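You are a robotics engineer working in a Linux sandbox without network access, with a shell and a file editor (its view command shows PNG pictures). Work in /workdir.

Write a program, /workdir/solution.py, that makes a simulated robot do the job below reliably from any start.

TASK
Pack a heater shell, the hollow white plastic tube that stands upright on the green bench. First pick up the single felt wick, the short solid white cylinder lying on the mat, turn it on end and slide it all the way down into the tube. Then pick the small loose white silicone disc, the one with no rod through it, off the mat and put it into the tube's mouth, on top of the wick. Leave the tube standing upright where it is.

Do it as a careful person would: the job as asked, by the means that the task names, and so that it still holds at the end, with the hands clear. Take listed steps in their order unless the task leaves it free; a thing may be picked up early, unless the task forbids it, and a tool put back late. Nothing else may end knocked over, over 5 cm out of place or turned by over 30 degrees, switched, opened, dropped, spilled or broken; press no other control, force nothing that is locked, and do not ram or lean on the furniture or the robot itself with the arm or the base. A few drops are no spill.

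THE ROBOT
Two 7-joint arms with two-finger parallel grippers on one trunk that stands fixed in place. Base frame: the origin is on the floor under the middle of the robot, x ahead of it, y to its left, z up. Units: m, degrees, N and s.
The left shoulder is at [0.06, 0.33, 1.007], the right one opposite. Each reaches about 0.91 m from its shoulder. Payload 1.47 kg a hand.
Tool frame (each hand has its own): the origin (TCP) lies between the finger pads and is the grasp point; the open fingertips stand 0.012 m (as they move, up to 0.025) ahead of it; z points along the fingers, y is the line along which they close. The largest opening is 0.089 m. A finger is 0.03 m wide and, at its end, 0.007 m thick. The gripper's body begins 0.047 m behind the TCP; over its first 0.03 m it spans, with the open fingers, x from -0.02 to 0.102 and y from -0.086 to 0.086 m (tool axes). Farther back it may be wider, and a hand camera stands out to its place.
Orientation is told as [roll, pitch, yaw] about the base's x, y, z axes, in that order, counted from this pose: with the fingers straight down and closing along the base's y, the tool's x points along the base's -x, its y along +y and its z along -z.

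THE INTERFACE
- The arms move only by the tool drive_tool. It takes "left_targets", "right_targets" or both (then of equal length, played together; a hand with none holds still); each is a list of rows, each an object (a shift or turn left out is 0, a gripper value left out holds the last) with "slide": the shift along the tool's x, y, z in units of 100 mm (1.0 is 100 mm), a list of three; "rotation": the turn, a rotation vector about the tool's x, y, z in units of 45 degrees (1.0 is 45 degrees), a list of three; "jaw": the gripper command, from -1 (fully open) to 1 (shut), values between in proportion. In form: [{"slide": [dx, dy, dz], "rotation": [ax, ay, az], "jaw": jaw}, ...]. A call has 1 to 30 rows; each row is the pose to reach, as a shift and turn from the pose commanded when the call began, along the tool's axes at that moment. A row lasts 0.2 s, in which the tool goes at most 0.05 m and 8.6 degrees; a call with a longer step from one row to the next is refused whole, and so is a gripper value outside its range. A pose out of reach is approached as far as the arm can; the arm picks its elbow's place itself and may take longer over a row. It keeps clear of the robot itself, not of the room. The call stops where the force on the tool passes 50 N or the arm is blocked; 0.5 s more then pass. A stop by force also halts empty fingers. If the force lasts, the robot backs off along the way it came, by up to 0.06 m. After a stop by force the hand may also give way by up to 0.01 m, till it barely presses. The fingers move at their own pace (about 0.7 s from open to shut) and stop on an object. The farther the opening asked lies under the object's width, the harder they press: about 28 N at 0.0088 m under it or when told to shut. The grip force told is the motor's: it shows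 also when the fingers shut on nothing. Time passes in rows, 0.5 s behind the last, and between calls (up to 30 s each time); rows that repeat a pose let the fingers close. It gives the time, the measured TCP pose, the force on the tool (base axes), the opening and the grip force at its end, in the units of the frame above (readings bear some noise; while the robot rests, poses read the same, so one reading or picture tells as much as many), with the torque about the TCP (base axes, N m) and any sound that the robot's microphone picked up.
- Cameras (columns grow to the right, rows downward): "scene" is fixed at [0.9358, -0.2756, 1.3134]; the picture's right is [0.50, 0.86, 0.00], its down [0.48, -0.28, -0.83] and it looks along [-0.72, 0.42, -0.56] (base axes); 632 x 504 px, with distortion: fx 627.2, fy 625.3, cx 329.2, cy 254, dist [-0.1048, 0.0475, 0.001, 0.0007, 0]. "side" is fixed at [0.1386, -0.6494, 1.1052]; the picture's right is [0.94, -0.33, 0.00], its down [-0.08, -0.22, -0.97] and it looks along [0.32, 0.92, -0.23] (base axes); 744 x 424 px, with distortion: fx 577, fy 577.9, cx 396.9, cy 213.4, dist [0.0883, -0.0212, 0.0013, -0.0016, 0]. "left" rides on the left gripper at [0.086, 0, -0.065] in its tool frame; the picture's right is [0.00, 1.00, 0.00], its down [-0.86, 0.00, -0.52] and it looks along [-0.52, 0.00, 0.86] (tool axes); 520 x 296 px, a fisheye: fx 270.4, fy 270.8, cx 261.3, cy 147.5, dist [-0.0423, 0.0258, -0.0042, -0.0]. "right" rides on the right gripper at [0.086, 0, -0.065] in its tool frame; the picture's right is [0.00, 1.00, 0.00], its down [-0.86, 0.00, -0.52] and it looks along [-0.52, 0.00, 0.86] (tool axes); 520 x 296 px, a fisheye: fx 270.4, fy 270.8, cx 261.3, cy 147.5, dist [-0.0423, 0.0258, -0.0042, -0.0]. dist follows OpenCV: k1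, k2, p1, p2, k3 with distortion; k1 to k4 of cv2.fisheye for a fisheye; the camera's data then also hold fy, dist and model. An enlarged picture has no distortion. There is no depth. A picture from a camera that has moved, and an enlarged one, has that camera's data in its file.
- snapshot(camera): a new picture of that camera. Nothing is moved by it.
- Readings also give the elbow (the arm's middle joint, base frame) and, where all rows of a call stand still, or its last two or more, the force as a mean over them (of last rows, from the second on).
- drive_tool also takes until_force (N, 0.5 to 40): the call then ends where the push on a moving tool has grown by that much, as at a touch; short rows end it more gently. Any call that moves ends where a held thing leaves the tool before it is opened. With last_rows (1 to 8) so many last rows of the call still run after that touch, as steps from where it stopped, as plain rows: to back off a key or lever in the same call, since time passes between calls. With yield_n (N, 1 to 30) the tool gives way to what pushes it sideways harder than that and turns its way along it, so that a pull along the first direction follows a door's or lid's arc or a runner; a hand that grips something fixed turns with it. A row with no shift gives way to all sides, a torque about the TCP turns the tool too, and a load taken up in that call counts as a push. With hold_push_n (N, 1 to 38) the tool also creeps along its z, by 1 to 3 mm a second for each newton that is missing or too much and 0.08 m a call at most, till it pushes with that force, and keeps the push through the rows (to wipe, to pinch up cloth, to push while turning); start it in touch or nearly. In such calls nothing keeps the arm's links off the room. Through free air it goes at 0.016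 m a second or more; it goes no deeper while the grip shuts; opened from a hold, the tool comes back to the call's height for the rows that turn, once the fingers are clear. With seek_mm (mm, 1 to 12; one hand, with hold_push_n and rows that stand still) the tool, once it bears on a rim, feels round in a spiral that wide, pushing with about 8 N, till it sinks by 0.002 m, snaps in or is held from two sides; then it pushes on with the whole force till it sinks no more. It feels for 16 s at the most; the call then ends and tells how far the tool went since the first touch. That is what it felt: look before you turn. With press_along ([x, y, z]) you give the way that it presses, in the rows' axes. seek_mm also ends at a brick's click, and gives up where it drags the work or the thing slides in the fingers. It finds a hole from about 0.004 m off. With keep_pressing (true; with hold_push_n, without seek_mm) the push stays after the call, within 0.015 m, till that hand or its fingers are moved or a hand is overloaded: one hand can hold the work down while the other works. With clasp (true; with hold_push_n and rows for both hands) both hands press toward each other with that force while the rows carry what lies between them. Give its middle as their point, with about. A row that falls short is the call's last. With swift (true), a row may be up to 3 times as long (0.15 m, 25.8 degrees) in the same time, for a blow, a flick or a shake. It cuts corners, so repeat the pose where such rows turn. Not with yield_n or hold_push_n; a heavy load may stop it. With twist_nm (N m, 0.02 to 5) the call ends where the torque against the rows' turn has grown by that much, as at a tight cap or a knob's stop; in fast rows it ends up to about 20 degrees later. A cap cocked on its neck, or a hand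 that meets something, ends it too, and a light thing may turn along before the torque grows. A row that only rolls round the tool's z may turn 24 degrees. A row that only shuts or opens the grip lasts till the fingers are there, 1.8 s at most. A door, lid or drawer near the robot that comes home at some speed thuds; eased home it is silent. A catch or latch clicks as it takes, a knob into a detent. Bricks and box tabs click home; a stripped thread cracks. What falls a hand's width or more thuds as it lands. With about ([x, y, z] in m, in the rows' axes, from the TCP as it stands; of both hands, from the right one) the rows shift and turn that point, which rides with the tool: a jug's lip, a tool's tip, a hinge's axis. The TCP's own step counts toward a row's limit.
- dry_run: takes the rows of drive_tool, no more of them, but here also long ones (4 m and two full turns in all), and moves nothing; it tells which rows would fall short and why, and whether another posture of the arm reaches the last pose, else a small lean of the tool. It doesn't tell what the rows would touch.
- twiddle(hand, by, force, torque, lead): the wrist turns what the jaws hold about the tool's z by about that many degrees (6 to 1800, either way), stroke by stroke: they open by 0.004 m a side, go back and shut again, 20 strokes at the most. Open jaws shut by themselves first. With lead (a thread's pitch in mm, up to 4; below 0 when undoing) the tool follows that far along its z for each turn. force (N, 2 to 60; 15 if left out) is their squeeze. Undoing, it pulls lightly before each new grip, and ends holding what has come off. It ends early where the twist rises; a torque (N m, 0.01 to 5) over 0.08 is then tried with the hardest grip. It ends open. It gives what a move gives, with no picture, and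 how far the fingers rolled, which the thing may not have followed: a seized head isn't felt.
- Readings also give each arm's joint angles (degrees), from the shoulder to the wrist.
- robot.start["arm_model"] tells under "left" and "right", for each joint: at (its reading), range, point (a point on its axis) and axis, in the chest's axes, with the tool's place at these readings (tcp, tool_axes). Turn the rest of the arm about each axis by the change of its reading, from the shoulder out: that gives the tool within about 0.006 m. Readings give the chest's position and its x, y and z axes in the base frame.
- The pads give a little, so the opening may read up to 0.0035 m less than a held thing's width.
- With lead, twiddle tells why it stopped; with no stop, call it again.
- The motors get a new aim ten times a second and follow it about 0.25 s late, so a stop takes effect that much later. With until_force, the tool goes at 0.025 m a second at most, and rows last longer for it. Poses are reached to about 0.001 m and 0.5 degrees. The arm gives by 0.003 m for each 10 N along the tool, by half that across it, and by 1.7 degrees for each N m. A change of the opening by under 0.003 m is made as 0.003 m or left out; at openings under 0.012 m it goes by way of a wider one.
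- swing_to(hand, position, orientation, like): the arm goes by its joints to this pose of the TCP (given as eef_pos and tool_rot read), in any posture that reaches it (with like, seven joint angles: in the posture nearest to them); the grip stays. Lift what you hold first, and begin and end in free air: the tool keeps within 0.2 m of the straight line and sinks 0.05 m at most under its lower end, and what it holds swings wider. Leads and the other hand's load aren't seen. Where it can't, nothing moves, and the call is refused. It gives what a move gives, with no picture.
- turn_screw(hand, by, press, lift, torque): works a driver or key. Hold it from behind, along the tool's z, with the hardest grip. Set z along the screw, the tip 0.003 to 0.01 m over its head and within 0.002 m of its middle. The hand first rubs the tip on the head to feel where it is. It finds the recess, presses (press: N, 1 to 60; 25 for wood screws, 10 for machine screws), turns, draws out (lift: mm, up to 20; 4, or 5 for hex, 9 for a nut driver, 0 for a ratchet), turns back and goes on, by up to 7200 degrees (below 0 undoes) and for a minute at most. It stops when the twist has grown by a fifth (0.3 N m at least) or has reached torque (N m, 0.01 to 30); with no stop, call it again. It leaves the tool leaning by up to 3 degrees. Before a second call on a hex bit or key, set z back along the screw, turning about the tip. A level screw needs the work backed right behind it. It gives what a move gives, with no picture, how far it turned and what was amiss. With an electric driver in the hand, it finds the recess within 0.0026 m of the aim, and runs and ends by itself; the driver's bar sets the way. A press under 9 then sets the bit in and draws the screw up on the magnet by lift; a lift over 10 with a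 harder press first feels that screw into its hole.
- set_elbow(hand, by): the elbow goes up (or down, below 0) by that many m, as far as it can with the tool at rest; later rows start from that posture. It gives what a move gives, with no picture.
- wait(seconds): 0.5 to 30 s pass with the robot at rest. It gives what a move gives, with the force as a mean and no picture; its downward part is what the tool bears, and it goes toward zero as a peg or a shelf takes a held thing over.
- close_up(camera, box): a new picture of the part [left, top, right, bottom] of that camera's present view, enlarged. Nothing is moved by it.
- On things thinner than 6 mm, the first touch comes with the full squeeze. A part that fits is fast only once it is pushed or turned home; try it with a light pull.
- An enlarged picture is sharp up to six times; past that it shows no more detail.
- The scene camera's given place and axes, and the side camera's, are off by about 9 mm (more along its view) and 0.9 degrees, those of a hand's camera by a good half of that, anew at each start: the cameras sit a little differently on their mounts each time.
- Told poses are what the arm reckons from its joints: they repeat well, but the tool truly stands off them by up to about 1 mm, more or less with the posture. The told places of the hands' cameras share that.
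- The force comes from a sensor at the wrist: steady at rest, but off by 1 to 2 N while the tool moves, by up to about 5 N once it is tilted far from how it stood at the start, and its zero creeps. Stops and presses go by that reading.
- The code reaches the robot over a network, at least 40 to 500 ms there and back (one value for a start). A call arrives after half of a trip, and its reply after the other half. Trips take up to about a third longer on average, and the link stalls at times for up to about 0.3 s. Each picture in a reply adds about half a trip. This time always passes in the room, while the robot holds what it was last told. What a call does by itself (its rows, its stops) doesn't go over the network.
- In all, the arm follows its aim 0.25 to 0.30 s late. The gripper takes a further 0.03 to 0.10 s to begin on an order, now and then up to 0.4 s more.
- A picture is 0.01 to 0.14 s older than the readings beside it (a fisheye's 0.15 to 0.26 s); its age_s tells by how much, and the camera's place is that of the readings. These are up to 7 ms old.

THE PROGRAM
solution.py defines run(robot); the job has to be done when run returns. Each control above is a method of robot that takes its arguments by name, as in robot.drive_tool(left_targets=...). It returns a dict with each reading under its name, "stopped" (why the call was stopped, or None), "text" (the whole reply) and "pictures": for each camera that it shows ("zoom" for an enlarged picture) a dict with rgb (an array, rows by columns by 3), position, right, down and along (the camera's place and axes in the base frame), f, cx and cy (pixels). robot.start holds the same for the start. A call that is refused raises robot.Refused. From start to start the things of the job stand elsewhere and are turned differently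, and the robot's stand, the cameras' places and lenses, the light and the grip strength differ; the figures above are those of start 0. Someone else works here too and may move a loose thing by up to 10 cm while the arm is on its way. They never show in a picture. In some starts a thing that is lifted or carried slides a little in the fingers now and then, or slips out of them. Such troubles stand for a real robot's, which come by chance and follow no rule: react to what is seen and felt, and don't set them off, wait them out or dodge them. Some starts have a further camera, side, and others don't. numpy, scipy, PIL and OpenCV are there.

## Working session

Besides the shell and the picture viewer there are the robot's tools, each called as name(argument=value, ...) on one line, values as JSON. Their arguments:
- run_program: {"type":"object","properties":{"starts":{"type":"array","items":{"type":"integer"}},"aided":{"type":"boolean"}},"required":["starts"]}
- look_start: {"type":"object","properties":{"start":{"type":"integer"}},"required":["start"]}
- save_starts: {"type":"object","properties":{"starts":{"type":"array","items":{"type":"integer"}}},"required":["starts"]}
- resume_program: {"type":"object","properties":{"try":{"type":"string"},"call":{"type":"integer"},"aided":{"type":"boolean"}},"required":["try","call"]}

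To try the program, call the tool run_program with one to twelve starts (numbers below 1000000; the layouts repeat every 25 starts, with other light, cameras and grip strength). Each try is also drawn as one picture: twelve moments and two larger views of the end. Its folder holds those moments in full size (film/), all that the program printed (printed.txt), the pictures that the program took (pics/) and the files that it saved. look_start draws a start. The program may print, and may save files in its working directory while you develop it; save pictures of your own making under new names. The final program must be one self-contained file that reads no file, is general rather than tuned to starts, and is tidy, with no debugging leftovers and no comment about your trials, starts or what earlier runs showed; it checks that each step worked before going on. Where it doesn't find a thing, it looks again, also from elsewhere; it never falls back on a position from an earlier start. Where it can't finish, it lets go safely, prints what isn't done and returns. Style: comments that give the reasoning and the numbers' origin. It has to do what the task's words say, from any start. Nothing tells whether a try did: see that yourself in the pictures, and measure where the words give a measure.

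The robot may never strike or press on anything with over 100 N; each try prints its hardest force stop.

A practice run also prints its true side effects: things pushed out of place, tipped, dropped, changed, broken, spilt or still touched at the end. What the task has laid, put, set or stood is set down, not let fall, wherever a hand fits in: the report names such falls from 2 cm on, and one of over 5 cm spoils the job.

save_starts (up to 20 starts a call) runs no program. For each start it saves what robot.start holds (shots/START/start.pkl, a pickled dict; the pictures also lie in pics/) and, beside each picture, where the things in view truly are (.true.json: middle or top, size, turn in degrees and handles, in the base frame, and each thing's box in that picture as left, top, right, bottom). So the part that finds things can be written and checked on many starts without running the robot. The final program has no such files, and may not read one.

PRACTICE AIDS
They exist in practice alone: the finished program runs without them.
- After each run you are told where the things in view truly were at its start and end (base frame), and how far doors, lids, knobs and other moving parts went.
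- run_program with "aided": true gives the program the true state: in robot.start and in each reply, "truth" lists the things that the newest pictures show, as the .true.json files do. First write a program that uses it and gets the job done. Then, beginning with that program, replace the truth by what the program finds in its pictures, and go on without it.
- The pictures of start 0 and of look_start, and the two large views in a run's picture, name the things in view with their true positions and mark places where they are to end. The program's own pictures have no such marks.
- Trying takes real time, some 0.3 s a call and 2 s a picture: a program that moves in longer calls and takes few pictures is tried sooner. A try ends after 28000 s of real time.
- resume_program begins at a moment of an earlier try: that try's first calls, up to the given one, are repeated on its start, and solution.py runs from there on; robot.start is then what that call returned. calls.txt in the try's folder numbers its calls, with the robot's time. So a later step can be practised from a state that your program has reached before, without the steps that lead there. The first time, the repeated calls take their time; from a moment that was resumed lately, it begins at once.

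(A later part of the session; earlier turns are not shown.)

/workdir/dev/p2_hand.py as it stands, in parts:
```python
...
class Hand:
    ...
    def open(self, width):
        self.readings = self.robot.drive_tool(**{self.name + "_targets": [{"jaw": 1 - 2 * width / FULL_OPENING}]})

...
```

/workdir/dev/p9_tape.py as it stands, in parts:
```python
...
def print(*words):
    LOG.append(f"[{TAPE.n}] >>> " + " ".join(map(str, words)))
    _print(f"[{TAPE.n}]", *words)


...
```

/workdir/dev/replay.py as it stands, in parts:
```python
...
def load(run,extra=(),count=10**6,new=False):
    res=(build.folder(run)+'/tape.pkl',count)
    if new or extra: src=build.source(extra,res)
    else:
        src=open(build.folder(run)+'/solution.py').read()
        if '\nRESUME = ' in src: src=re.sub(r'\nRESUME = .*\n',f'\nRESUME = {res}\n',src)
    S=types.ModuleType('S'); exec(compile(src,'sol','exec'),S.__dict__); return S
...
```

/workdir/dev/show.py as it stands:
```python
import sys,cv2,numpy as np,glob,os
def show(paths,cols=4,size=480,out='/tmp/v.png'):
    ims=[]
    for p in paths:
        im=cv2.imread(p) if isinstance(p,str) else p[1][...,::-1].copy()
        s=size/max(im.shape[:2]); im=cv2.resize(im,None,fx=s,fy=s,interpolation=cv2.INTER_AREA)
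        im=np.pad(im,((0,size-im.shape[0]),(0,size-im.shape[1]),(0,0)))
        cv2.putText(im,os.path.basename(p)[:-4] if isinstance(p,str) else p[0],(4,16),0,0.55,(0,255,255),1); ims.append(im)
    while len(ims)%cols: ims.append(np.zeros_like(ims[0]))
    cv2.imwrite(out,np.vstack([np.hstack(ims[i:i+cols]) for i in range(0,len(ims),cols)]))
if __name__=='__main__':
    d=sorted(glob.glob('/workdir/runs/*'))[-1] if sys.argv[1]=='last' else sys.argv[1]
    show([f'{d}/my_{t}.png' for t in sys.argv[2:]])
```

```bash
cd /workdir; cat dev/p3_job.py
```

```text
# ---------------------------------------------------------------- the job

# The finger's corner on the side away from the camera; the grips are laid out from it.
HEEL = np.array([-HALF_FINGER, 0.0, TIP])
# How far under the rim each part's top comes to rest: the bore is 48 mm deep, the wick 36 mm long, the disc 5 mm thick.
SEAT = {WICK: 12 * MM, DISC: 6.6 * MM}
# The opening asked for a grip. It presses the felt with some 5 N and the silicone with 8 N, hundreds of times their weight.
GRIP = {WICK: 11 * MM, DISC: 14 * MM}
ATTEMPTS = 8


def resting_poses(part, place):
    """The ways in which a part can rest on the bench there."""
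    foot = np.r_[place[:2], BENCH]
    if part is TUBE:
        return [Pose(foot + UP * TUBE.length)]
    poses = [Pose(foot + UP * part.length / 2)]
    if part is WICK:
        poses += [lying(foot + UP * WICK.radius, degrees) for degrees in range(0, 180, 10)]
    return poses


def grips(part, pose):
    """Ways to grip a resting part: (drawback in mm of clearance, tool pose, the part's pose with its upper end as axis)."""
    foot = np.r_[pose.p[:2], BENCH]
    if abs(pose.axis[2]) < 0.5:
        # A lying wick is taken by its last 14 mm, so that 22 mm go into the tube before the fingers reach the rim.
        # The 7 degree lean keeps the wrist off the bench once the wick is on end; the fingers' low corner clears the mat by 1 mm.
        for azimuth in (bearing(pose.axis), bearing(-pose.axis)):
            place = foot + heading(azimuth) * (WICK.length / 2 - 14 * MM) + UP * (2 * HALF_FINGER * np.sin(np.radians(7)) + 1 * MM)
            yield 0.0, placed(place, attitude(azimuth, -7), HEEL), lying(foot + UP * WICK.radius, azimuth)
        return
    # An upright part is taken near the heel, with the fingers leaning: only the heel comes near the bench
    # or the rim, the camera looks down steeply, and the arm reaches farther.
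    back, height = (2 * MM, 2 * MM) if part is DISC else (5 * MM, WICK.length - 14 * MM)
    for lean, drawback in ((20, 0.0), (26, 3.0), (33, 8.0)):
        for azimuth in range(0, 360, 10):
            tool = placed(foot - heading(azimuth) * back + UP * height, attitude(azimuth, lean), HEEL)
            yield drawback, tool, Pose(foot + UP * part.length / 2)


def upright_lean(held):
    """The lean of the tool that stands a held part on end."""
    return np.degrees(np.arctan2(held.axis[0], -held.axis[2]))


def over_mouth(hand, part, held, rim, gap, back=0.0):
    """The tool pose that holds a part upright, its lower end gap over the rim, and drawn back from it by back."""
    lean = upright_lean(held)
    # A level tool straight out from the shoulder would stretch the wrist flat, where the arm flips its posture.
    azimuth = hand.outward(rim) + (-55 * hand.side if lean > 45 else 0)
    axes = attitude(azimuth, lean)
    axes = turn(np.cross(axes @ held.axis, UP)) @ axes
    return placed(rim - heading(azimuth) * back + UP * (gap + part.length / 2), axes, held.p)


class Job:
    def __init__(self, robot):
        self.refused = robot.Refused
        self.hands = [Hand(robot, "right"), Hand(robot, "left")]
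        self.hand = None
        # Where each part was last seen at rest; for the tube, the middle of its mouth.
        self.places = {}
        # While a part is held: its pose in the tool frame, and the tool pose that would put it back.
        self.held = self.put_back = None

    # -------- finding

    def use(self, hand):
        """One hand works at a time; the other waits high up beside its shoulder."""
        if not self.hand:
            for each in self.hands:
                each.unwind()
        if hand is not self.hand:
            self.hand = hand
            next(other for other in self.hands if other is not hand).park()
            hand.straighten()

    def overlook(self, place):
        """Puts the camera 0.33 m over a place, which then lies in the part of the picture clear of the fingers."""
        hand = self.hand
        hand.travel(hand.within_reach(placed(np.r_[place[:2], BENCH + 0.33], attitude(hand.outward(place), 19), hand.mount.p)))

    def measure(self, part, guesses, reach, support=0.8):
        """Fits a resting part to a close-up; gives its pose, or None where the picture does not bear it out.

        Other things, such as a disc on a rod, share up to 0.6 of a part's outline."""
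        middle = guesses[0].p - UP * TUBE.length / 2 * (part is TUBE)
        view = self.hand.close_up(middle, max(part.length, 2 * part.radius) + 2 * reach)
        height_doubt = 1 * MM
        if not self.hand.calibrated:
            # Along its view the camera sits some 8 mm off its told place, and now and then three times that.
            height_doubt, sight = 8 * MM, unit(middle - view.pose.p)
            guesses = [guess.moved(sight * off * MM) for guess in guesses for off in (0, -10, 10, -20, 20)]
        fit = Fit(view, part, search(view, part, guesses, reach), None, (10 * MM, 10 * MM, height_doubt), 1.5 if part is TUBE else 5.0)
        note("measure", part.name, fit.pose.p * 1000, fit.pose.axis, fit.support)
        return fit.pose if fit.support > support and abs((fit.pose.p - fit.expected.p)[2]) < 2 * height_doubt + 3 * MM else None

    def spot(self, part):
        """Looks for a part from where the hand is. Gives its pose or None, and the plan of the bench."""
        plan = Plan(self.hand.snapshot())
        camera = plan.view.pose.p
        sizes = {TUBE: [(TUBE.length, 2 * TUBE.radius)], DISC: [(DISC.length, 2 * DISC.radius)],
                 WICK: [(2 * WICK.radius, WICK.length), (WICK.length, 2 * WICK.radius)]}[part]
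        # What lies in the tube's mouth is not to be taken for a part on the mat.
        tried = [self.places[TUBE].p] if part is not TUBE and TUBE in self.places else []
        for misfit, place in sorted((c for size in sizes for c in plan.candidates(*size)), key=lambda c: c[0]):
            if misfit > 1.3 or len(tried) == 6:
                break
            fresh = all(np.linalg.norm(np.cross(unit(place - camera), other - camera)) > 12 * MM for other in tried)
            near = any(hand.spare_reach(placed(place, attitude(hand.outward(place), 33))) > -0.02 for hand in self.hands)
            if fresh and near:
                tried.append(place)
                pose = self.measure(part, resting_poses(part, place), 30 * MM if part is TUBE else 15 * MM)
                if pose:
                    self.places[part] = pose
                    return pose, plan
        return None, plan

    def find(self, part):
        """Looks where the part was last seen, then from lookouts over all of the bench that the hands reach.

        A picture covers some 0.2 m along the arm and 0.7 m across it."""
        hands = sorted(self.hands, key=lambda hand: hand is not self.hand)
        for hand in hands[:1] if self.held else hands:
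            self.use(hand)
            last = [self.places.pop(part).p] if part in self.places else []
            for place in last + [hand.shoulder + heading(-25 * hand.side) * distance for distance in (0.66, 0.52, 0.80, 0.38)]:
                self.overlook(place)
                if self.spot(part)[0]:
                    return self.places[part]
        raise Trouble(f"the {part.name} is nowhere to be seen")

    def rim(self):
        return (self.places.get(TUBE) or self.find(TUBE)).p

    def calibrate(self):
        """The camera sits some 5 mm off its told place. Seen from five sides the tube has to come out
        in one spot and upright, which gives the camera's true pose on the tool, and the rim's place."""
        hand, seen, step = self.hand, [], np.zeros(6)
        hand.open(0.06)
        rim = self.places.pop(TUBE).p

        def misfit(x):
            mount = hand.told_mount * Pose(x[:3], turn(x[3:6]))
            errors = [x[:3] / (np.array([4, 4, 10]) * MM), x[3:6] / np.radians(0.6), [(x[8] - BENCH - TUBE.length) / MM]]
            for tool, local in seen:
                camera = tool * mount
                # The rim is seen to 0.1 mm across the line of sight and 0.4 mm along it; the axis shows only at a slant.
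                slant = np.linalg.norm(np.cross(unit(local.p), local.axis))
                errors += [(camera.at(local.p) - x[6:]) @ camera.R / (np.array([0.1, 0.1, 0.4]) * MM),
                           (camera.R @ local.axis)[:2] / np.radians(0.5 if slant > 0.2 else 5.0)]
            return np.concatenate(errors)

        for around, lean, height in ((0, 10, 0.06), (-55, 15, 0.03), (100, 10, 0.03), (55, 15, 0.03), (55, 40, 0.04)):
            pose = placed(np.r_[rim[:2], BENCH + TUBE.length + height], attitude(hand.outward(rim) - around * hand.side, lean))
            if hand.spare_reach(pose) < 5 * MM:
                continue
            hand.go(pose) if seen else hand.travel(pose)
            tube = self.measure(TUBE, [Pose(rim)], 15 * MM)
            if tube:
                seen.append((hand.tool, (hand.tool * hand.mount).inverse() * tube))
                solved = least_squares(misfit, np.r_[step, tube.p], x_scale=MM)
                step, rim = solved.x[:6], solved.x[6:]
                hand.mount = hand.told_mount * Pose(step[:3], turn(step[3:]))
        if len(seen) < 3 or abs(solved.fun).max() > 6:
            hand.mount = hand.told_mount
            raise Trouble("the views of the tube do not agree")
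        note("calibrated", len(seen), step[:3] * 1000, np.degrees(step[3:]), rim * 1000, abs(solved.fun).max())
        hand.calibrated = True
        self.places[TUBE] = Pose(rim)

    # -------- picking

    def reachable_grips(self, hand, part, pose):
        """The grips that this hand can take and bring to the tube, as (drawback, tool pose)."""
        for drawback, tool, upright in grips(part, pose):
            over = over_mouth(hand, part, tool.inverse() * upright, self.places[TUBE].p, 20 * MM)
            spare = min(hand.spare_reach(p) for p in (tool, tool.moved(UP * TRAVEL_HEIGHT), over))
            if spare > 8 * MM:
                swivel = abs(hand.angles(tool.R)[0] - hand.outward(tool.p))
                yield drawback + 0.03 * swivel + 0.3 * max(30 - spare / MM, 0), tool

    def roomiest_grip(self, part, pose, plan, opening):
        """The grip whose low parts keep farthest from everything else; the tube, which tips easily, counts most."""
        cells = Plan.place(np.stack(np.indices(Plan.SHAPE), -1))
        # What is not mat counts as a thing as high as the tube, bar specks, and the part itself with its blur.
        own = np.linalg.norm((cells - pose.p)[..., :2], axis=-1) < max(part.length / 2, part.radius) + 10 * MM
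        taken = cv2.morphologyEx((~plan.mat & ~own).astype(np.uint8), cv2.MORPH_OPEN, np.ones((4, 4), np.uint8))
        room = (cv2.distanceTransform(1 - taken, cv2.DIST_L2, 5) - cv2.distanceTransform(taken, cv2.DIST_L2, 5)) * Plan.CELL
        # The fingertips, the knuckles above them, and the camera.
        half = opening / 2
        points = np.concatenate([box((-HALF_FINGER, 0, HALF_FINGER), (-half - out, -half, half, half + out), (z,))
                                 for out, z in ((8 * MM, TIP), (16 * MM, 0.005), (28 * MM, -0.02))]
                                + [box((0.06, 0.08, 0.102), (-0.02, 0, 0.02), (-0.047,))])

        def cost(option):
            drawback, tool = option
            spots = tool.at(points)
            above = spots[:, 2] - BENCH - TUBE.length - 3 * MM
            to_tube = np.linalg.norm((spots - self.places[TUBE].p)[:, :2], axis=1) - TUBE.radius
            others, tube = (np.maximum(gap, above).min() / MM for gap in (room[Plan.cell(spots)], to_tube))
            return drawback - min(others, 15) - 3 * min(tube, 15)

        options = list(self.reachable_grips(self.hand, part, pose))
        if not options:
            raise Trouble(f"the {part.name} has been moved out of this hand's reach")
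        note("grip", self.hand.name, self.hand.angles(min(options, key=cost)[1].R), 60 + cost(min(options, key=cost)))
        return min(options, key=cost)[1]

    def grip_anew(self, part, tool, reach, support):
        """Measures the part once more. Gives the grip that is most like tool, and the part's pose."""
        seen = self.measure(part, [self.places[part]], reach, support)
        if not seen:
            raise Trouble(f"the {part.name} has been moved")
        self.places[part] = seen
        return min(grips(part, seen), key=lambda grip: np.linalg.norm(grip[1].R - tool.R))[1:]

    def feel_bench(self, tool):
        """Touches the bench beside the part; gives its height over BENCH, as this arm reckons it here."""
        hand = self.hand
        gap = tool.at([HEEL * [-1, 1, 1], HEEL])[:, 2].min() - BENCH
        if gap > 5 * MM:
            return 0.0
        if hand.feel(tool.moved(UP * 8 * MM), step=5 * MM) or not hand.feel(tool.moved(-UP * (gap + 4 * MM))):
            raise Trouble("the fingers did not come down on the bench")
        hand.rest()
        floor = hand.tool.p[2] - tool.p[2] + gap
        note("floor", floor * 1000)
        if floor > 4 * MM:
            raise Trouble("the fingers came down on something")
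        return floor

    def pick(self, part):
        self.rim()
        pose = self.find(part)
        # The right hand does the work, unless it would have to stretch and lean where the left would not.
        choices = [(drawback + 8 * (hand.name == "left"), hand) for hand in self.hands
                   for drawback, _ in self.reachable_grips(hand, part, pose)]
        if not choices:
            raise Trouble(f"the {part.name} is out of reach")
        hand = min(choices, key=lambda choice: choice[0])[1]
        self.use(hand)
        if not hand.calibrated:
            self.calibrate()
        hand.straighten()
        self.overlook(pose.p)
        pose, plan = self.spot(part)
        if not pose:
            raise Trouble(f"the {part.name} is gone")
        opening = 2 * part.radius + 12 * MM
        tool = self.roomiest_grip(part, pose, plan, opening)
        hand.open(opening)
        # It may have been moved meanwhile, so it is measured again from just above, and once more between
        # the fingers, where their shadow swallows some of its outline.
        hand.travel(tool.moved(UP * 0.035))
        tool, _ = self.grip_anew(part, tool, 12 * MM, 0.8)
        floor = UP * self.feel_bench(tool)
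        hand.go(tool.moved(floor + UP * 3 * MM))
        tool, pose = self.grip_anew(part, tool, 5 * MM, 0.55)
        # The camera's height on the tool is the least certain part of its calibration; the touch has settled it.
        misjudged = (pose.p + floor - self.places[part].p) * UP
        note("misjudged", misjudged * 1000)
        hand.mount = hand.mount.moved(misjudged @ hand.tool.R)
        self.places[TUBE] = self.places[TUBE].moved(misjudged)
        hand.settle(tool.moved(floor), 0.7 * MM, 0.5 * MM)
        hand.open(GRIP[part])
        note("gripped", hand.width * 1000, hand.squeeze)
        if not hand.holds(part):
            raise Trouble(f"the fingers missed the {part.name}")
        # The fingers centre the part between them and square it up.
        held = hand.tool.inverse() * pose.moved(floor)
        self.held = Pose(held.p * [1, 0, 1], turn(np.cross(held.axis, unit(held.axis * [1, 0, 1]))) @ held.R)
        self.put_back = hand.aim
        note("held", self.held.p * 1000, upright_lean(self.held))
        hand.follow(hand.line(hand.aim, hand.aim.moved(UP * 0.02), step=0.01))

    def see_held(self, part):
        """Measures how the part sits in the fingers now. It can slide along them and turn about their closing line."""
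        hand = self.hand
        hand.rest()
        if not hand.holds(part):
            raise Trouble(f"the {part.name} has slipped out")
        expected, across = hand.tool * self.held, hand.tool.R[:, 1]
        view = hand.close_up(expected.p, max(part.length, 2 * part.radius) + 16 * MM).hide(*hand.fingers())
        view.lowest = self.rim()[2] - 2.5 * MM
        share = min(1.0, hand.width / (2 * part.radius))
        guesses = [squashed(expected.moved(rotation=across * np.radians(a)), across, share) for a in (0, -7, 7, -14, 14)]
        start = squashed(search(view, part, guesses, 7 * MM, level=False), across, 1 / share)
        fit = Fit(view, part, start, expected, (3 * MM,) * 3, 8.0, pinch=(across, share))
        note("in hand", (hand.tool.inverse() * fit.pose).p * 1000, upright_lean(hand.tool.inverse() * fit.pose), fit.support, fit.share, fit.swell)
        if fit.support < 0.5:
            raise Trouble(f"it does not show how the {part.name} sits in the fingers")
        self.held = hand.tool.inverse() * fit.pose
        # Beyond level, the wrist would come down on the bench.
        if not 0 < upright_lean(self.held) < 89:
            raise Trouble(f"the {part.name} has turned too far in the fingers")

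    # -------- inserting

    def lower_end(self, part):
        """The height of the highest point on the held part's lower face."""
        return (self.hand.tool * self.held).at(part.rings[0])[:, 2].max()

    def see_rim(self, part, reach):
        """Measures the tube's mouth past the fingers and the held part. Returns whether the tube is there."""
        hand, rim = self.hand, self.places[TUBE]
        view = hand.close_up(rim.p - UP * 0.015, 0.055 + reach).hide(*hand.fingers(), (hand.tool * self.held).at(part.corners))
        start = search(view, TUBE, [rim.moved(UP * rise * MM) for rise in (0, -1.5, 1.5)], reach)
        fit = Fit(view, TUBE, start, rim, (5 * MM, 5 * MM, 1 * MM), 1.0)
        note("rim", (fit.pose.p - rim.p) * 1000, fit.support, "part at", ((hand.tool * self.held).p - fit.pose.p - UP * part.length / 2) * 1000)
        if fit.support > 0.6:
            self.places[TUBE] = Pose(fit.pose.p)
        return fit.support > 0.6

    def insert(self, part):
        hand = self.hand

        def over(gap, back=0.0):
            return over_mouth(hand, part, self.held, self.places[TUBE].p, gap, back)

        # From some way back the tube and the part both show whole, against the mat.
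        for last_try in (False, False, True):
            hand.travel(over(0.018, 0.10 if upright_lean(self.held) > 45 else 0.05))
            self.see_held(part)
            if self.see_rim(part, 15 * MM):
                break
            if last_try:
                raise Trouble("the tube does not show from the hand")
            self.find(TUBE)
        hand.go(over(0.018))
        for _ in range(5):
            # Part and rim are measured from one pose, so that the errors of arm and camera drop out.
            hand.go(over(0.012))
            self.see_held(part)
            if not self.see_rim(part, 3 * MM):
                raise Trouble("the tube's mouth does not show")
            # The bore leaves 0.6 mm all round, and the chamfer as much again.
            for _ in range(3):
                hand.settle(over(0.003), 0.35 * MM)
                self.see_held(part)
                if np.linalg.norm((hand.tool.p - over(0.003).p)[:2]) < 0.5 * MM:
                    break
            free = np.concatenate(hand.fingers())[:, 2].min() - self.lower_end(part)
            if free < 1 * MM:
                raise Trouble(f"too little of the {part.name} stands out of the fingers")
            # Down until the fingers nearly meet the rim. If the part catches on the rim instead, that is felt,
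            # or else it slides or tips in the fingers, which is seen.
            touched = hand.feel(over(-0.95 * free))
            self.see_held(part)
            entered = self.rim()[2] - self.lower_end(part)
            note("entered", entered * 1000, "of", free * 1000, touched, (hand.tool.p - over(0).p)[:2] * 1000, hand.readings[hand.name + "_joint angles"])
            if entered > 0.4 * free:
                hand.open(2 * part.radius + 8 * MM)
                self.held = None
                hand.go(hand.aim.moved(UP * 0.03), step=0.01)
                return
        raise Trouble(f"the {part.name} does not go in")

    def seated(self, part):
        """Looks into the mouth at a slant, from up to three sides: does the part lie level at its proper depth?"""
        for around in (55, 0, -55, 55):
            rim, hand = self.rim(), self.hand
            hand.open(0.06)
            hand.travel(hand.within_reach(placed(rim + UP * 0.05, attitude(hand.outward(rim) - around * hand.side, 8))))
            tube = self.measure(TUBE, [Pose(rim)], 10 * MM)
            if not tube:
                self.find(TUBE)
                continue
            self.places[TUBE] = Pose(tube.p)
            view = hand.close_up(tube.p, 0.03).hide(tube.at(TUBE.rings[2]), outside=True)
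            expected = Pose(tube.p - UP * (SEAT[part] + part.length / 2))
            shape = SUNK_WICK if part is WICK else part
            fit = Fit(view, shape, search(view, shape, [expected], 1 * MM), expected, (0.5 * MM, 0.5 * MM, 2 * MM), 3.0)
            note("seated", part.name, (fit.pose.p - expected.p) * 1000, angle_between(fit.pose.axis, UP), fit.support)
            if fit.support > 0.6 and np.linalg.norm(fit.pose.p - expected.p) < 2 * MM and angle_between(fit.pose.axis, UP) < 8:
                return True
        return False

    # -------- putting it together

    def withdraw(self, part):
        """Sets down what is still held where it was taken, and draws the hand up."""
        hand = self.hand
        if self.held and hand.holds(part):
            hand.travel(self.put_back.moved(UP * 0.02))
            hand.feel(self.put_back.moved(-UP * 2 * MM), step=2 * MM)
            hand.open(2 * part.radius + 12 * MM)
        self.held = None
        if hand:
            hand.go(hand.raised(hand.aim))

    def pack(self, part):
        """Puts one part into the tube. Returns whether it was then seen in its place."""
        carried = False
        for attempts_left in range(ATTEMPTS, -1, -1):
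            try:
                self.withdraw(part)
                # Also after a mishap: a part that has slipped out over the mouth may well have gone in.
                if carried and self.seated(part):
                    return True
                if attempts_left:
                    self.pick(part)
                    carried = True
                    self.insert(part)
            except (Trouble, self.refused) as trouble:
                print(f"While packing the {part.name}: {trouble}")
        return False


def run(robot):
    job = Job(robot)
    if not job.pack(WICK):
        print("Not done: the wick is not seen at the bottom of the tube, so the disc is left where it lies.")
    elif not job.pack(DISC):
        print("Not done: the wick is in the tube, but the disc is not seen lying on it.")
    else:
        print("Done: the wick is at the bottom of the tube and the disc lies on it.")
    try:
        if job.hand:
            job.hand.park()
    except (Trouble, robot.Refused) as trouble:
        print(f"The hand is not parked: {trouble}")
```

```bash
cd /workdir; ls runs | tr '\n' ' '; echo; for r in runs/012* runs/013* runs/014*; do echo "$r: $(grep -v '^>>>' $r/printed.txt | grep -i -E 'while|not done|Done' | cut -c1-90 | sort | uniq -c | tr '\n' ';' | tr -s ' ')"; done; cat dev/p9_tape.py; cat dev/build.py
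```

```text
003_start0 004_start0 005_start0 006_start0 007_start0 008_start0 008_start1 009_start0 009_start3 010_start0 010_start19 011_start0 011_start1 012_start42 012_start55 012_start57 012_start60 013_start58 013_start64 013_start65 013_start66 013_start67 013_start71 014_start52 014_start53 014_start54 014_start56 014_start59 014_start61 014_start62 014_start67 
runs/012_start42:  1 [103] While packing the disc: the right arm stopped: the pose was not reached; 1 [105] While packing the disc: the right arm stopped: the pose was not reached; 1 [119] While packing the disc: the right arm stopped: the pose was not reached; 1 [121] While packing the disc: the right arm stopped: the pose was not reached; 1 [135] While packing the disc: the right arm stopped: the pose was not reached; 1 [137] While packing the disc: the right arm stopped: the pose was not reached; 1 [138] Not done: the wick is in the tube, but the disc is not seen lying on it.; 1 [87] While packing the disc: the right arm stopped: the pose was not reached; 1 [89] While packing the disc: the right arm stopped: the pose was not reached;
runs/012_start55:  1 [137] Done: the wick is at the bottom of the tube and the disc lies on it.;
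runs/012_start57:  1 [122] Done: the wick is at the bottom of the tube and the disc lies on it.;
runs/012_start60:  1 [129] Done: the wick is at the bottom of the tube and the disc lies on it.;
runs/013_start58:  1 [131] Done: the wick is at the bottom of the tube and the disc lies on it.;
runs/013_start64:  1 [130] Done: the wick is at the bottom of the tube and the disc lies on it.;
runs/013_start65:  1 [131] Done: the wick is at the bottom of the tube and the disc lies on it.;
runs/013_start66:  1 [177] Done: the wick is at the bottom of the tube and the disc lies on it.;
runs/013_start67:  1 [2] While packing the wick: the left arm stopped: the pose was not reached; 1 [84] While packing the disc: the left arm stopped: the pose was not reached; 1 [86] While packing the disc: the left arm stopped: the pose was not reached; 1 [88] While packing the disc: the left arm stopped: the pose was not reached; 1 [90] While packing the disc: the left arm stopped: the pose was not reached; 1 [92] While packing the disc: the left arm stopped: the pose was not reached; 1 [94] While packing the disc: the left arm stopped: the pose was not reached; 1 [96] While packing the disc: the left arm stopped: the pose was not reached; 1 [98] While packing the disc: the left arm stopped: the pose was not reached; 1 [99] Not done: the wick is in the tube, but the disc is not seen lying on it.;
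runs/013_start71:  1 [153] Done: the wick is at the bottom of the tube and the disc lies on it.;
runs/014_start52:  1 [131] Done: the wick is at the bottom of the tube and the disc lies on it.;
runs/014_start53:  1 [126] Done: the wick is at the bottom of the tube and the disc lies on it.;
runs/014_start54:  1 [128] Done: the wick is at the bottom of the tube and the disc lies on it.;
runs/014_start56:  1 [128] Done: the wick is at the bottom of the tube and the disc lies on it.;
runs/014_start59:  1 [151] Done: the wick is at the bottom of the tube and the disc lies on it.;
runs/014_start61:  1 [122] While packing the disc: the right arm stopped: stopped in row 1 (right hand): the he; 1 [175] While packing the disc: the disc is nowhere to be seen; 1 [226] While packing the disc: the disc is nowhere to be seen; 1 [277] While packing the disc: the disc is nowhere to be seen; 1 [327] While packing the disc: the disc is nowhere to be seen; 1 [378] While packing the disc: the disc is nowhere to be seen; 1 [429] While packing the disc: the disc is nowhere to be seen; 1 [481] While packing the disc: the disc is nowhere to be seen; 1 [502] Not done: the wick is in the tube, but the disc is not seen lying on it.;
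runs/014_start62:  1 [129] Done: the wick is at the bottom of the tube and the disc lies on it.;
runs/014_start67:  1 [148] Done: the wick is at the bottom of the tube and the disc lies on it.;


# ---------------------------------------------------------------- development only
import pickle as _pickle, traceback as _traceback


def _pack(reply):
    reply = dict(reply)
    if reply.get("pictures"):
        reply["pictures"] = {k: dict(p, rgb=cv2.imencode(".png", np.asarray(p["rgb"]))[1]) for k, p in reply["pictures"].items()}
    return reply


def _unpack(reply):
    reply = dict(reply)
    if reply.get("pictures"):
        reply["pictures"] = {k: dict(p, rgb=cv2.imdecode(p["rgb"], 1)) for k, p in reply["pictures"].items()}
    return reply


class TapeEnd(BaseException):
    pass


class Tape:
    """Records every reply; feeds the first `count` replies of an earlier tape back before going live."""

    def __init__(self, robot, path=None, count=0):
        self.live, self.count, self.n = robot, count, 0
        self.old = _pickle.load(open(path, "rb")) if path else None
        self.start = _unpack(self.old[0][2]) if path else robot.start
        self.tape = [("start", {}, _pack(self.start))]
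        self.Refused = robot.Refused if robot else RuntimeError

    def __getattr__(self, name):
        def call(**kw):
            self.n += 1
            if self.n <= self.count and self.n < len(self.old):
                if self.old[self.n][0] != name:
                    print("TAPE DIVERGES at", self.n, name, self.old[self.n][0])
                    raise TapeEnd()
                self.tape.append(self.old[self.n])
                self.last = _unpack(self.old[self.n][2])
                return self.last
            if self.live is None:
                raise TapeEnd()
            self.last = getattr(self.live, name)(**kw)
            self.tape.append((name, kw, _pack(self.last)))
            return self.last
        return call


TAPE = None
QUIET = False


def note(*words):
    if TAPE.live is None or TAPE.n >= TAPE.count:
        LOG.append(" ".join(str(x) for x in [f"[{TAPE.n}]"] + [np.round(w, 2).tolist() if isinstance(w, (np.ndarray, float, np.floating)) else w for w in words]))
        if TAPE.live is None:
            _print(LOG[-1])


LOG = []
_print = print


def print(*words):
    LOG.append(f"[{TAPE.n}] >>> " + " ".join(map(str, words)))
    _print(f"[{TAPE.n}]", *words)


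_run = run


def run(robot):
    global TAPE
    TAPE = Tape(robot, *RESUME)
    try:
        _run(TAPE)
    finally:
        if robot:
            _pickle.dump(TAPE.tape, open("tape.pkl", "wb"))
            open("log.txt", "w").write("\n".join(LOG) + "\n")
"""build.py [final] [extra.py] [resume=RUN:N]"""
import sys,re,glob
def source(extra=(),resume=None,final=False):
    s=''.join(open(f'/workdir/dev/{p}.py').read() for p in('p1_vision','p2_hand','p3_job'))
    if final:
        return re.sub(r'(?m)^ *note\(.*\n','',s)
    for e in extra: s+='\n\n'+open(e).read()
    return s+f'\nRESUME = {resume or ()}\n'+open('/workdir/dev/p9_tape.py').read()
def folder(run): return sorted(glob.glob(f'/workdir/runs/{run}*'))[-1]
if __name__=='__main__':
    a=sys.argv[1:]; resume=None
    for x in a:
        if x.startswith('resume='):
            r,n=x[7:].split(':'); resume=(folder(r)+'/tape.pkl',int(n))
    s=source([x for x in a if x.endswith('.py')],resume,'final' in a)
    compile(s,'solution.py','exec'); open('/workdir/solution.py','w').write(s); print(len(s.splitlines()),'lines')
```

```bash
cd /workdir; for r in runs/013* runs/014*; do echo "== $r"; grep -E 'gripped|in hand|entered|held' $r/log.txt | cut -c1-110 | awk '/gripped/{n++} n>=2' | head -14; done | head -230
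```

```text
== runs/013_start58
[99] gripped 17.3 8.3
[99] held [-13.11, 0.0, 25.16] 20.2
[103] in hand [-13.11, 0.17, 25.2] 20.36 1.0 1.0 0.83
[108] in hand [-13.07, 0.2, 25.13] 20.36 0.96 1.0 0.81
[120] in hand [-13.04, 0.18, 25.14] 20.3 0.94 1.0 0.84
[123] in hand [-13.41, 0.2, 25.46] 20.73 0.82 1.01 0.81
[123] entered 2.12 of 2.09 False [0.41, 0.03] [30.0, 36.5, 4.8, 96.7, -5.3, 26.6, 3.1]
== runs/013_start64
[104] gripped 17.2 8.3
[104] held [-12.7, 0.0, 25.13] 19.7
[108] in hand [-13.37, 0.1, 25.38] 20.05 1.0 1.01 0.89
[113] in hand [-13.28, 0.08, 25.33] 20.04 0.98 1.0 0.75
[119] in hand [-13.31, 0.08, 25.37] 19.89 0.96 1.0 0.89
[122] in hand [-13.47, 0.07, 25.48] 20.31 0.62 1.0 0.86
[122] entered 2.15 of 2.32 False [0.04, 0.11] [28.6, 38.7, 2.1, 92.5, -3.1, 29.0, 2.0]
== runs/013_start65
[101] gripped 17.5 7.6
[101] held [-12.6, -0.0, 24.83] 20.1
[105] in hand [-12.85, -0.03, 25.12] 20.27 1.0 1.0 0.8
[110] in hand [-12.86, -0.03, 25.13] 20.27 0.94 1.0 0.8
[120] in hand [-12.74, -0.04, 25.02] 20.22 0.96 1.0 0.78
[123] in hand [-13.15, -0.05, 25.35] 20.88 0.72 1.0 0.76
[123] entered 1.72 of 1.75 False [0.53, 0.38] [27.5, 38.7, 3.3, 92.5, -2.9, 28.9, 1.5]
== runs/013_start66
[131] gripped 17.5 8.1
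[131] held [-12.59, -0.0, 25.05] 19.9
[135] in hand [-12.99, 0.03, 25.16] 20.23 0.98 1.0 0.79
[140] in hand [-12.86, 0.08, 24.98] 20.25 0.98 1.0 0.79
[150] in hand [-13.1, 0.05, 25.25] 20.56 0.96 1.0 0.91
[153] in hand [-12.89, 0.08, 25.0] 20.38 0.96 1.0 0.91
[153] entered -0.47 of 2.12 True [0.11, 0.33] [32.6, 36.2, 2.1, 96.8, -3.0, 26.5, 2.1]
[156] in hand [-13.11, 0.04, 25.23] 20.56 0.96 1.0 0.84
[166] in hand [-12.76, 0.06, 24.9] 20.24 0.94 1.0 0.77
[169] in hand [-12.93, 0.05, 25.08] 20.61 0.92 1.0 0.86
[169] entered 1.26 of 1.67 False [0.21, -0.14] [31.9, 36.5, 2.7, 96.6, -2.6, 26.9, 1.6]
== runs/013_start67
== runs/013_start71
[104] gripped 17.1 7.3
[104] held [-13.23, -0.0, 24.71] 20.0
[108] in hand [-13.35, 0.09, 24.62] 20.28 0.98 1.0 0.72
[113] in hand [-13.54, 0.06, 24.81] 20.29 0.98 1.0 0.71
[117] in hand [-13.53, 0.04, 24.82] 20.17 0.98 1.0 0.76
[120] in hand [-13.53, 0.04, 24.81] 20.52 0.96 1.0 0.75
[120] entered -0.26 of 1.94 True [0.4, -0.17] [32.4, 28.3, 1.1, 109.6, -0.6, 22.1, 0.2]
[123] in hand [-13.6, 0.04, 24.86] 20.61 0.98 1.0 0.69
[137] in hand [-13.53, 0.04, 24.8] 20.52 0.98 1.0 0.75
[142] in hand [-13.52, 0.04, 24.8] 20.51 0.98 1.0 0.76
[145] in hand [-13.9, 0.05, 25.11] 20.89 0.92 1.01 0.77
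[145] entered 1.93 of 1.84 False [-0.41, -0.03] [32.2, 28.3, 1.5, 110.2, -0.6, 21.0, 0.3]
== runs/014_start52
[107] gripped 17.6 8.8
[107] held [-13.13, -0.0, 24.96] 20.0
[111] in hand [-13.1, 0.31, 25.17] 20.16 0.98 1.0 0.76
[116] in hand [-13.0, 0.34, 25.05] 20.21 0.98 1.0 0.7
[120] in hand [-12.9, 0.34, 24.97] 20.05 0.96 1.0 0.78
[123] in hand [-12.97, 0.43, 25.04] 20.11 0.87 1.0 0.77
[123] entered 1.81 of 1.78 False [-0.29, -0.08] [36.4, 30.7, -7.7, 106.7, 9.2, 23.0, -6.5]
== runs/014_start53
[98] gripped 17.3 8.5
[98] held [-13.02, -0.0, 25.42] 20.0
[102] in hand [-13.2, -0.11, 25.55] 20.31 0.98 1.0 0.85
[107] in hand [-13.2, -0.11, 25.55] 20.27 0.94 1.0 0.89
[115] in hand [-12.93, -0.11, 25.31] 20.06 0.98 1.0 0.81
[118] in hand [-13.24, -0.11, 25.56] 20.46 0.9 1.0 0.87
[118] entered 1.73 of 2.04 False [0.16, 0.68] [35.7, 45.9, -0.9, 80.1, 1.6, 34.1, -1.0]
== runs/014_start54
[104] gripped 17.3 7.8
[104] held [-12.63, 0.0, 25.57] 19.9
[108] in hand [-13.26, 0.03, 25.66] 20.5 1.0 1.0 0.82
[113] in hand [-13.25, 0.04, 25.64] 20.48 0.94 1.0 0.86
[117] in hand [-13.07, 0.04, 25.48] 20.3 0.98 1.0 0.83
[120] in hand [-13.35, 0.05, 25.71] 20.8 0.76 1.0 0.85
[120] entered 2.26 of 2.28 False [0.02, 0.46] [27.9, 45.3, 14.6, 82.8, -18.1, 33.3, 10.8]
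== runs/014_start56
[100] gripped 17.7 12.2
[100] held [-13.38, -0.0, 25.25] 26.3
[104] in hand [-13.6, 0.03, 25.02] 26.88 0.96 1.0 1.0
[109] in hand [-13.53, 0.04, 24.95] 26.51 0.94 1.0 0.91
[117] in hand [-13.35, 0.03, 24.79] 26.43 0.94 1.0 0.8
[120] in hand [-13.35, 0.03, 24.79] 26.52 0.91 1.0 0.81
[120] entered 1.21 of 1.74 False [0.07, -0.18] [33.9, 33.4, 4.7, 105.3, -7.6, 15.1, 5.6]
== runs/014_start59
[125] gripped 17.3 8.4
[125] held [-12.56, 0.0, 25.06] 20.0
[129] in hand [-13.43, 0.1, 25.44] 20.14 1.0 1.01 0.88
[134] in hand [-13.16, 0.14, 25.19] 19.96 0.96 1.0 0.83
[140] in hand [-13.25, 0.1, 25.3] 19.85 0.96 1.0 0.86
[143] in hand [-13.42, 0.14, 25.4] 20.06 0.92 1.01 0.81
[143] entered 1.91 of 2.17 False [0.35, -0.14] [27.1, 30.6, 2.1, 106.1, -2.3, 23.8, 1.6]
== runs/014_start61
[115] gripped 17.5 7.9
[115] held [-13.04, 0.0, 25.18] 20.3
[119] in hand [-12.93, -0.01, 26.02] 20.83 1.0 1.0 0.75
[122] >>> While packing the disc: the right arm stopped: stopped in row 1 (right hand): the held thing left th
== runs/014_start62
[103] gripped 17.2 13.2
[103] held [-13.12, -0.0, 24.63] 20.2
[107] in hand [-13.69, -0.02, 24.95] 20.47 0.96 1.0 0.75
[112] in hand [-13.59, -0.01, 24.85] 20.42 0.96 1.0 0.71
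[118] in hand [-13.55, -0.0, 24.82] 20.31 0.98 1.0 0.77
[121] in hand [-13.56, -0.0, 24.83] 20.3 0.94 1.0 0.78
[121] entered 1.4 of 1.95 True [0.15, 0.03] [34.7, 35.4, 4.3, 98.4, -5.3, 26.1, 3.7]
== runs/014_start67
[122] gripped 17.5 7.8
[122] held [-12.32, 0.0, 24.93] 20.0
[126] in hand [-12.74, -0.05, 25.27] 20.24 1.0 1.0 0.84
[131] in hand [-12.69, -0.05, 25.23] 20.17 0.96 1.0 0.8
[137] in hand [-12.72, -0.05, 25.26] 20.27 0.94 1.0 0.91
[140] in hand [-13.32, -0.03, 25.81] 20.91 0.74 1.01 0.91
[140] entered 1.98 of 1.61 False [0.18, -0.19] [-9.6, 27.5, 29.8, 116.5, -28.0, 20.9, 19.2]
```

```bash
cd /workdir; cat > /tmp/sl.py <<'E'
import re,glob,pickle,ast,numpy as np
for r in sorted(glob.glob('runs/01[1-4]*')):
    try: L=open(r+'/log.txt').read().splitlines(); T=pickle.load(open(r+'/tape.pkl','rb'))
    except Exception as e: continue
    prev=None; out=[]
    for l in L:
        m=re.match(r'\[(\d+)\] (held|in hand) (\[.*?\]) ([-\d.]+)',l)
        if m:
            n=int(m[1]); p=np.array(ast.literal_eval(m[3])); a=float(m[4]); t=T[n][2].get('time')
            if m[2]=='held': t0=t; out.append(f"\n   {'wick' if a>45 else 'disc'} t0={t:.0f}")
            else:
                d=np.linalg.norm(p-prev[0]); da=a-prev[1]
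                if d>0.8 or abs(da)>2: out.append(f"+{t-t0:.0f}s:{np.round(p-prev[0],1).tolist()},{da:.1f}")
            prev=(p,a)
        m=re.match(r'\[(\d+)\] entered',l)
        if m: out.append(f"E{T[int(m[1])][2].get('time')-t0:.0f}")
    print(r,' '.join(out))
E
python3 /tmp/sl.py
```

```text
Traceback (most recent call last):
  File "/tmp/sl.py", line 13, in <module>
    if d>0.8 or abs(da)>2: out.append(f"+{t-t0:.0f}s:{np.round(p-prev[0],1).tolist()},{da:.1f}")
                                          ~^~~
TypeError: unsupported operand type(s) for -: 'NoneType' and 'float'
```

```bash
cd /workdir; sed -i "s/t=T\[n\]\[2\].get('time')/t=tm(T,n)/; s/T\[int(m\[1\])\]\[2\].get('time')/tm(T,int(m[1]))/; 1a def tm(T,n):\n    while T[n][2].get('time') is None: n-=1\n    return T[n][2]['time']" /tmp/sl.py; python3 /tmp/sl.py
```

```text
runs/012_start42 
   wick t0=60 +10s:[-0.1, -0.1, -1.0],0.5 E24
runs/012_start55 
   wick t0=90 +30s:[-0.5, 0.2, 0.7],-0.5 E30 
   disc t0=174 E38
runs/012_start57 
   wick t0=59 +9s:[-0.1, 0.0, -1.1],0.4 +25s:[1.4, 0.2, -2.3],2.8 E25 
   disc t0=122 E14
runs/012_start60 
   wick t0=90 +40s:[-0.7, 0.3, 0.9],-0.7 E40 
   disc t0=185 E28
runs/013_start58 
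   wick t0=69 E24 
   disc t0=132 E31
runs/013_start64 
   wick t0=83 +11s:[-2.3, 0.1, -0.5],-2.9 +16s:[-2.3, 0.0, 0.3],0.2 E37 
   disc t0=167 E23
runs/013_start65 
   wick t0=89 +19s:[-1.5, 0.1, -0.4],1.3 +32s:[-0.7, 0.3, 0.8],-0.6 E32 
   disc t0=178 E34
runs/013_start66 
   wick t0=121 +11s:[-0.7, 0.0, -0.8],-0.7 E38 
   disc t0=206 E31 E54
runs/013_start67 
   wick t0=59 +25s:[1.1, 0.2, -1.3],0.9 E25
runs/013_start71 
   wick t0=85 E39 
   disc t0=173 E19 E59
runs/014_start52 
   wick t0=66 E37 
   disc t0=139 E14
runs/014_start53 
   wick t0=77 +11s:[-0.9, 0.2, 0.2],-0.1 +28s:[-0.4, -0.9, 0.6],-0.6 E28 
   disc t0=156 E27
runs/014_start54 
   wick t0=76 E46 
   disc t0=168 E18
runs/014_start56 
   wick t0=66 +24s:[-0.6, 0.4, 0.8],-0.6 E24 
   disc t0=128 E20
runs/014_start59 
   wick t0=84 E42 +70s:[-0.6, 0.0, 0.7],-0.6 E70 
   disc t0=210 +6s:[-0.9, 0.1, 0.4],0.1 E24
runs/014_start61 
   wick t0=78 +11s:[-1.5, 0.2, -0.9],-0.5 E26 +49s:[1.1, 0.2, -1.3],1.2 E49 
   disc t0=171 +5s:[0.1, -0.0, 0.8],0.5
runs/014_start62 
   wick t0=70 +10s:[-1.6, -0.1, -0.7],-1.9 +32s:[2.2, 0.4, -2.7],2.4 E32 
   disc t0=141 E19
runs/014_start67 
   wick t0=65 +10s:[-0.2, 0.2, 0.5],-5.8 +23s:[-0.5, -0.0, 0.6],-0.6 E23 
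   disc t0=164 +17s:[-0.6, 0.0, 0.5],0.6 E17
```

```bash
cd /workdir; cat /tmp/t2.py; cat dev/replay.py
```

```text
import sys,glob,os; sys.path.insert(0,'/workdir/dev')
import replay as RP, numpy as np
from show import show
ims=[]
for run in ('013_start66','013_start71','013_start65','014_start67','014_start59','014_start54','014_start52'):
    S,fits=RP.replay(run,quiet=True); N=RP.load(run,new=True); rim=None
    for n,f in fits:
        if f.part.name=='tube' and f.view.hidden.any(): rim=f.pose.p
        if f.part.name=='disc' and 'pinch' in f.args[1] and rim is not None:
            gap=(f.pose.p[2]-0.00268-rim[2])*1e3
            if gap>6: continue
            v=N.View(f.view.picture,N.Pose(f.view.pose.p,f.view.pose.R)); v.hidden=f.view.hidden.copy(); v.hide(f.pose.at(N.DISC.corners))
            e=N.Pose(rim); g=N.Fit(v,N.TUBE,N.search(v,N.TUBE,[e],1.5e-3),e,(1e-3,1e-3,.25e-3),1.0)
            y=f.way; x=np.cross(y,[0,0,-1]); B=np.c_[x,y,[0,0,1]]
            print(run,n,'gap',round(gap,2),'rim change',((g.pose.p-rim)@B*1e3).round(2),'offset old',((f.pose.p-rim)@B*1e3)[:2].round(2),'new',((f.pose.p-g.pose.p)@B*1e3)[:2].round(2),round(g.support,2))
            ims.append((f'{run[-2:]} {n} {g.support:.2f}',RP.draw(N,g,False)))
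show(ims[:12],4,440)
"""replay.py RUN [from] [to] [new] [refit]: replays a tape with the run's own program (new: the current one), drawing every fit.
refit: the recorded fits are done again by the current code."""
import sys,types,pickle,re,io,contextlib; sys.path.insert(0,'/workdir/dev')
import build,numpy as np,cv2
from show import show
def load(run,extra=(),count=10**6,new=False):
    res=(build.folder(run)+'/tape.pkl',count)
    if new or extra: src=build.source(extra,res)
    else:
        src=open(build.folder(run)+'/solution.py').read()
        if '\nRESUME = ' in src: src=re.sub(r'\nRESUME = .*\n',f'\nRESUME = {res}\n',src)
    S=types.ModuleType('S'); exec(compile(src,'sol','exec'),S.__dict__); return S
def draw(S,fit,crop=True):
    view=fit.view; im=np.ascontiguousarray(view.rgb.astype(np.uint8)); m=S.Marks(view,fit.part,S.squashed(fit.pose,fit.way,fit.share))
    off,con,*more=S.nearest_edges(view,fit.smooth,m,2.5); hid=~view.shows(m.pixels); blown=more[0] if more else 0*hid
    for p,o,c,h,b in zip(m.pixels,off,con,hid,blown):
        cv2.circle(im,tuple(int(x) for x in np.round(p*16)),18,(0,0,255) if h else (255,160,0) if b else (0,255,0) if abs(o-fit.swell)<0.9 and c>4 else (255,0,0),-1,cv2.LINE_AA,4)
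    if crop:
        lo,hi=m.pixels.min(0),m.pixels.max(0); c=(lo+hi)/2; h=(hi-lo).max()/2+35
        x0,y0=np.maximum(c-h,0).astype(int); im=im[y0:int(c[1]+h),x0:int(c[0]+h)]
    return im if im.size else np.zeros((10,10,3),np.uint8)
def replay(run,extra=(),quiet=False,new=False):
    S=load(run,extra,new=new); fits=[]; init=S.Fit.__init__
    def hooked(self,*a,**k):
        init(self,*a,**k); self.args=(a,k); self.n=S.TAPE.n; fits.append((S.TAPE.n,self))
    S.Fit.__init__=hooked
    if quiet: S.note=lambda *a:None
    try:
        with contextlib.redirect_stdout(io.StringIO() if quiet else sys.stdout): S.run(None)
    except S.TapeEnd: pass
    except Exception:
        import traceback; traceback.print_exc(limit=-3)
    return S,fits
def refit(N,f,part=None,**more):
    a,k=f.args; v=N.View(f.view.picture,N.Pose(f.view.pose.p,f.view.pose.R)); v.hidden=f.view.hidden; v.lowest=getattr(f.view,'lowest',-np.inf)
    a=[N.Pose(x.p,x.R) if hasattr(x,'R') else x for x in a[2:]]
    return N.Fit(v,getattr(N,part or ('SUNK_WICK' if f.part.name=='wick' and f.part.radius<0.008 else f.part.name.upper())),*a,**{**k,**more})
if __name__=='__main__':
    a=[x for x in sys.argv[1:] if not x.endswith('.py') and x not in('new','refit')]
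    S,fits=replay(a[0],[x for x in sys.argv[1:] if x.endswith('.py')],quiet='new' not in sys.argv,new='new' in sys.argv)
    lo,hi=(int(a[1]) if len(a)>1 else 0),(int(a[2]) if len(a)>2 else 10**6)
    last={n:f for n,f in fits if lo<=n<=hi}
    if 'refit' in sys.argv:
        S=load(a[0],new=True)
        for n,f in last.items():
            g=last[n]=refit(S,f); d=(g.pose.p-f.pose.p)*1000; s=S.unit(f.pose.p-f.view.pose.p)
            print(n,f.part.name,f'{f.support:.2f}->{g.support:.2f}',d.round(2),'along sight',round(d@s,2),'axis',round(S.angle_between(f.pose.axis,g.pose.axis),2),'share',round(g.share,3),'swell',round(g.swell,2))
    ims=[(f'{n} {f.part.name} {f.support:.2f}',draw(S,f)) for n,f in last.items()]
    if ims: show(ims,4 if len(ims)<=12 else 6,440 if len(ims)<=12 else 320)
```

```bash
cd /workdir; python3 /tmp/t2.py
```

```text
013_start66 150 gap 2.53 rim change [ 0.14  0.09 -0.13] offset old [ 0.19 -0.04] new [ 0.05 -0.13] 0.68
013_start66 153 gap 0.44 rim change [0.01 0.22 0.02] offset old [ 0.34 -0.27] new [ 0.32 -0.5 ] 0.56
013_start66 166 gap 3.17 rim change [ 0.15 -0.14  0.01] offset old [ 0.18 -0.18] new [ 0.03 -0.04] 0.6
013_start66 169 gap -1.34 rim change [ 0.07 -0.13  0.07] offset old [-0.15  0.11] new [-0.22  0.24] 0.5
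013_start71 117 gap 2.56 rim change [ 0.12  0.12 -0.09] offset old [ 0.06 -0.38] new [-0.06 -0.5 ] 0.61
013_start71 120 gap 0.2 rim change [-0.08 -0.46 -0.03] offset old [0.03 0.37] new [0.11 0.83] 0.49
013_start71 137 gap 3.32 rim change [-0.14 -0.2  -0.19] offset old [ 0.29 -0.4 ] new [ 0.43 -0.2 ] 0.69
013_start71 142 gap 2.84 rim change [-0.13 -0.06 -0.11] offset old [-0.02 -0.35] new [ 0.11 -0.29] 0.6
013_start71 145 gap -1.99 rim change [-0.46  0.03 -0.07] offset old [-0.55 -0.24] new [-0.09 -0.27] 0.36
013_start65 120 gap 3.37 rim change [-0.18 -0.24  0.  ] offset old [-0.11 -0.25] new [ 0.07 -0.01] 0.65
013_start65 123 gap -1.86 rim change [ 0.07 -0.45  0.09] offset old [0.16 0.02] new [0.09 0.47] 0.32
014_start67 137 gap 3.15 rim change [-0.26 -0.08 -0.05] offset old [0.08 0.24] new [0.34 0.31] 0.8
014_start67 140 gap -2.06 rim change [-0.18  0.28 -0.08] offset old [-0.06  0.15] new [ 0.11 -0.13] 0.63
014_start59 140 gap 2.84 rim change [ 0.01  0.13 -0.08] offset old [-0.05  0.25] new [-0.05  0.13] 0.78
014_start59 143 gap -1.98 rim change [ 0.37  0.3  -0.08] offset old [0.01 0.25] new [-0.36 -0.04] 0.24
014_start54 117 gap 3.81 rim change [0.   0.18 0.05] offset old [ 0.13 -0.21] new [ 0.13 -0.38] 0.69
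014_start54 120 gap -2.31 rim change [0.32 0.15 0.02] offset old [ 0.15 -0.33] new [-0.16 -0.48] 0.42
014_start52 120 gap 3.11 rim change [-0.14  0.06 -0.11] offset old [-0.06 -0.32] new [ 0.08 -0.38] 0.73
014_start52 123 gap -1.86 rim change [-0.06  0.06  0.05] offset old [-0.29  0.13] new [-0.23  0.07] 0.39
```

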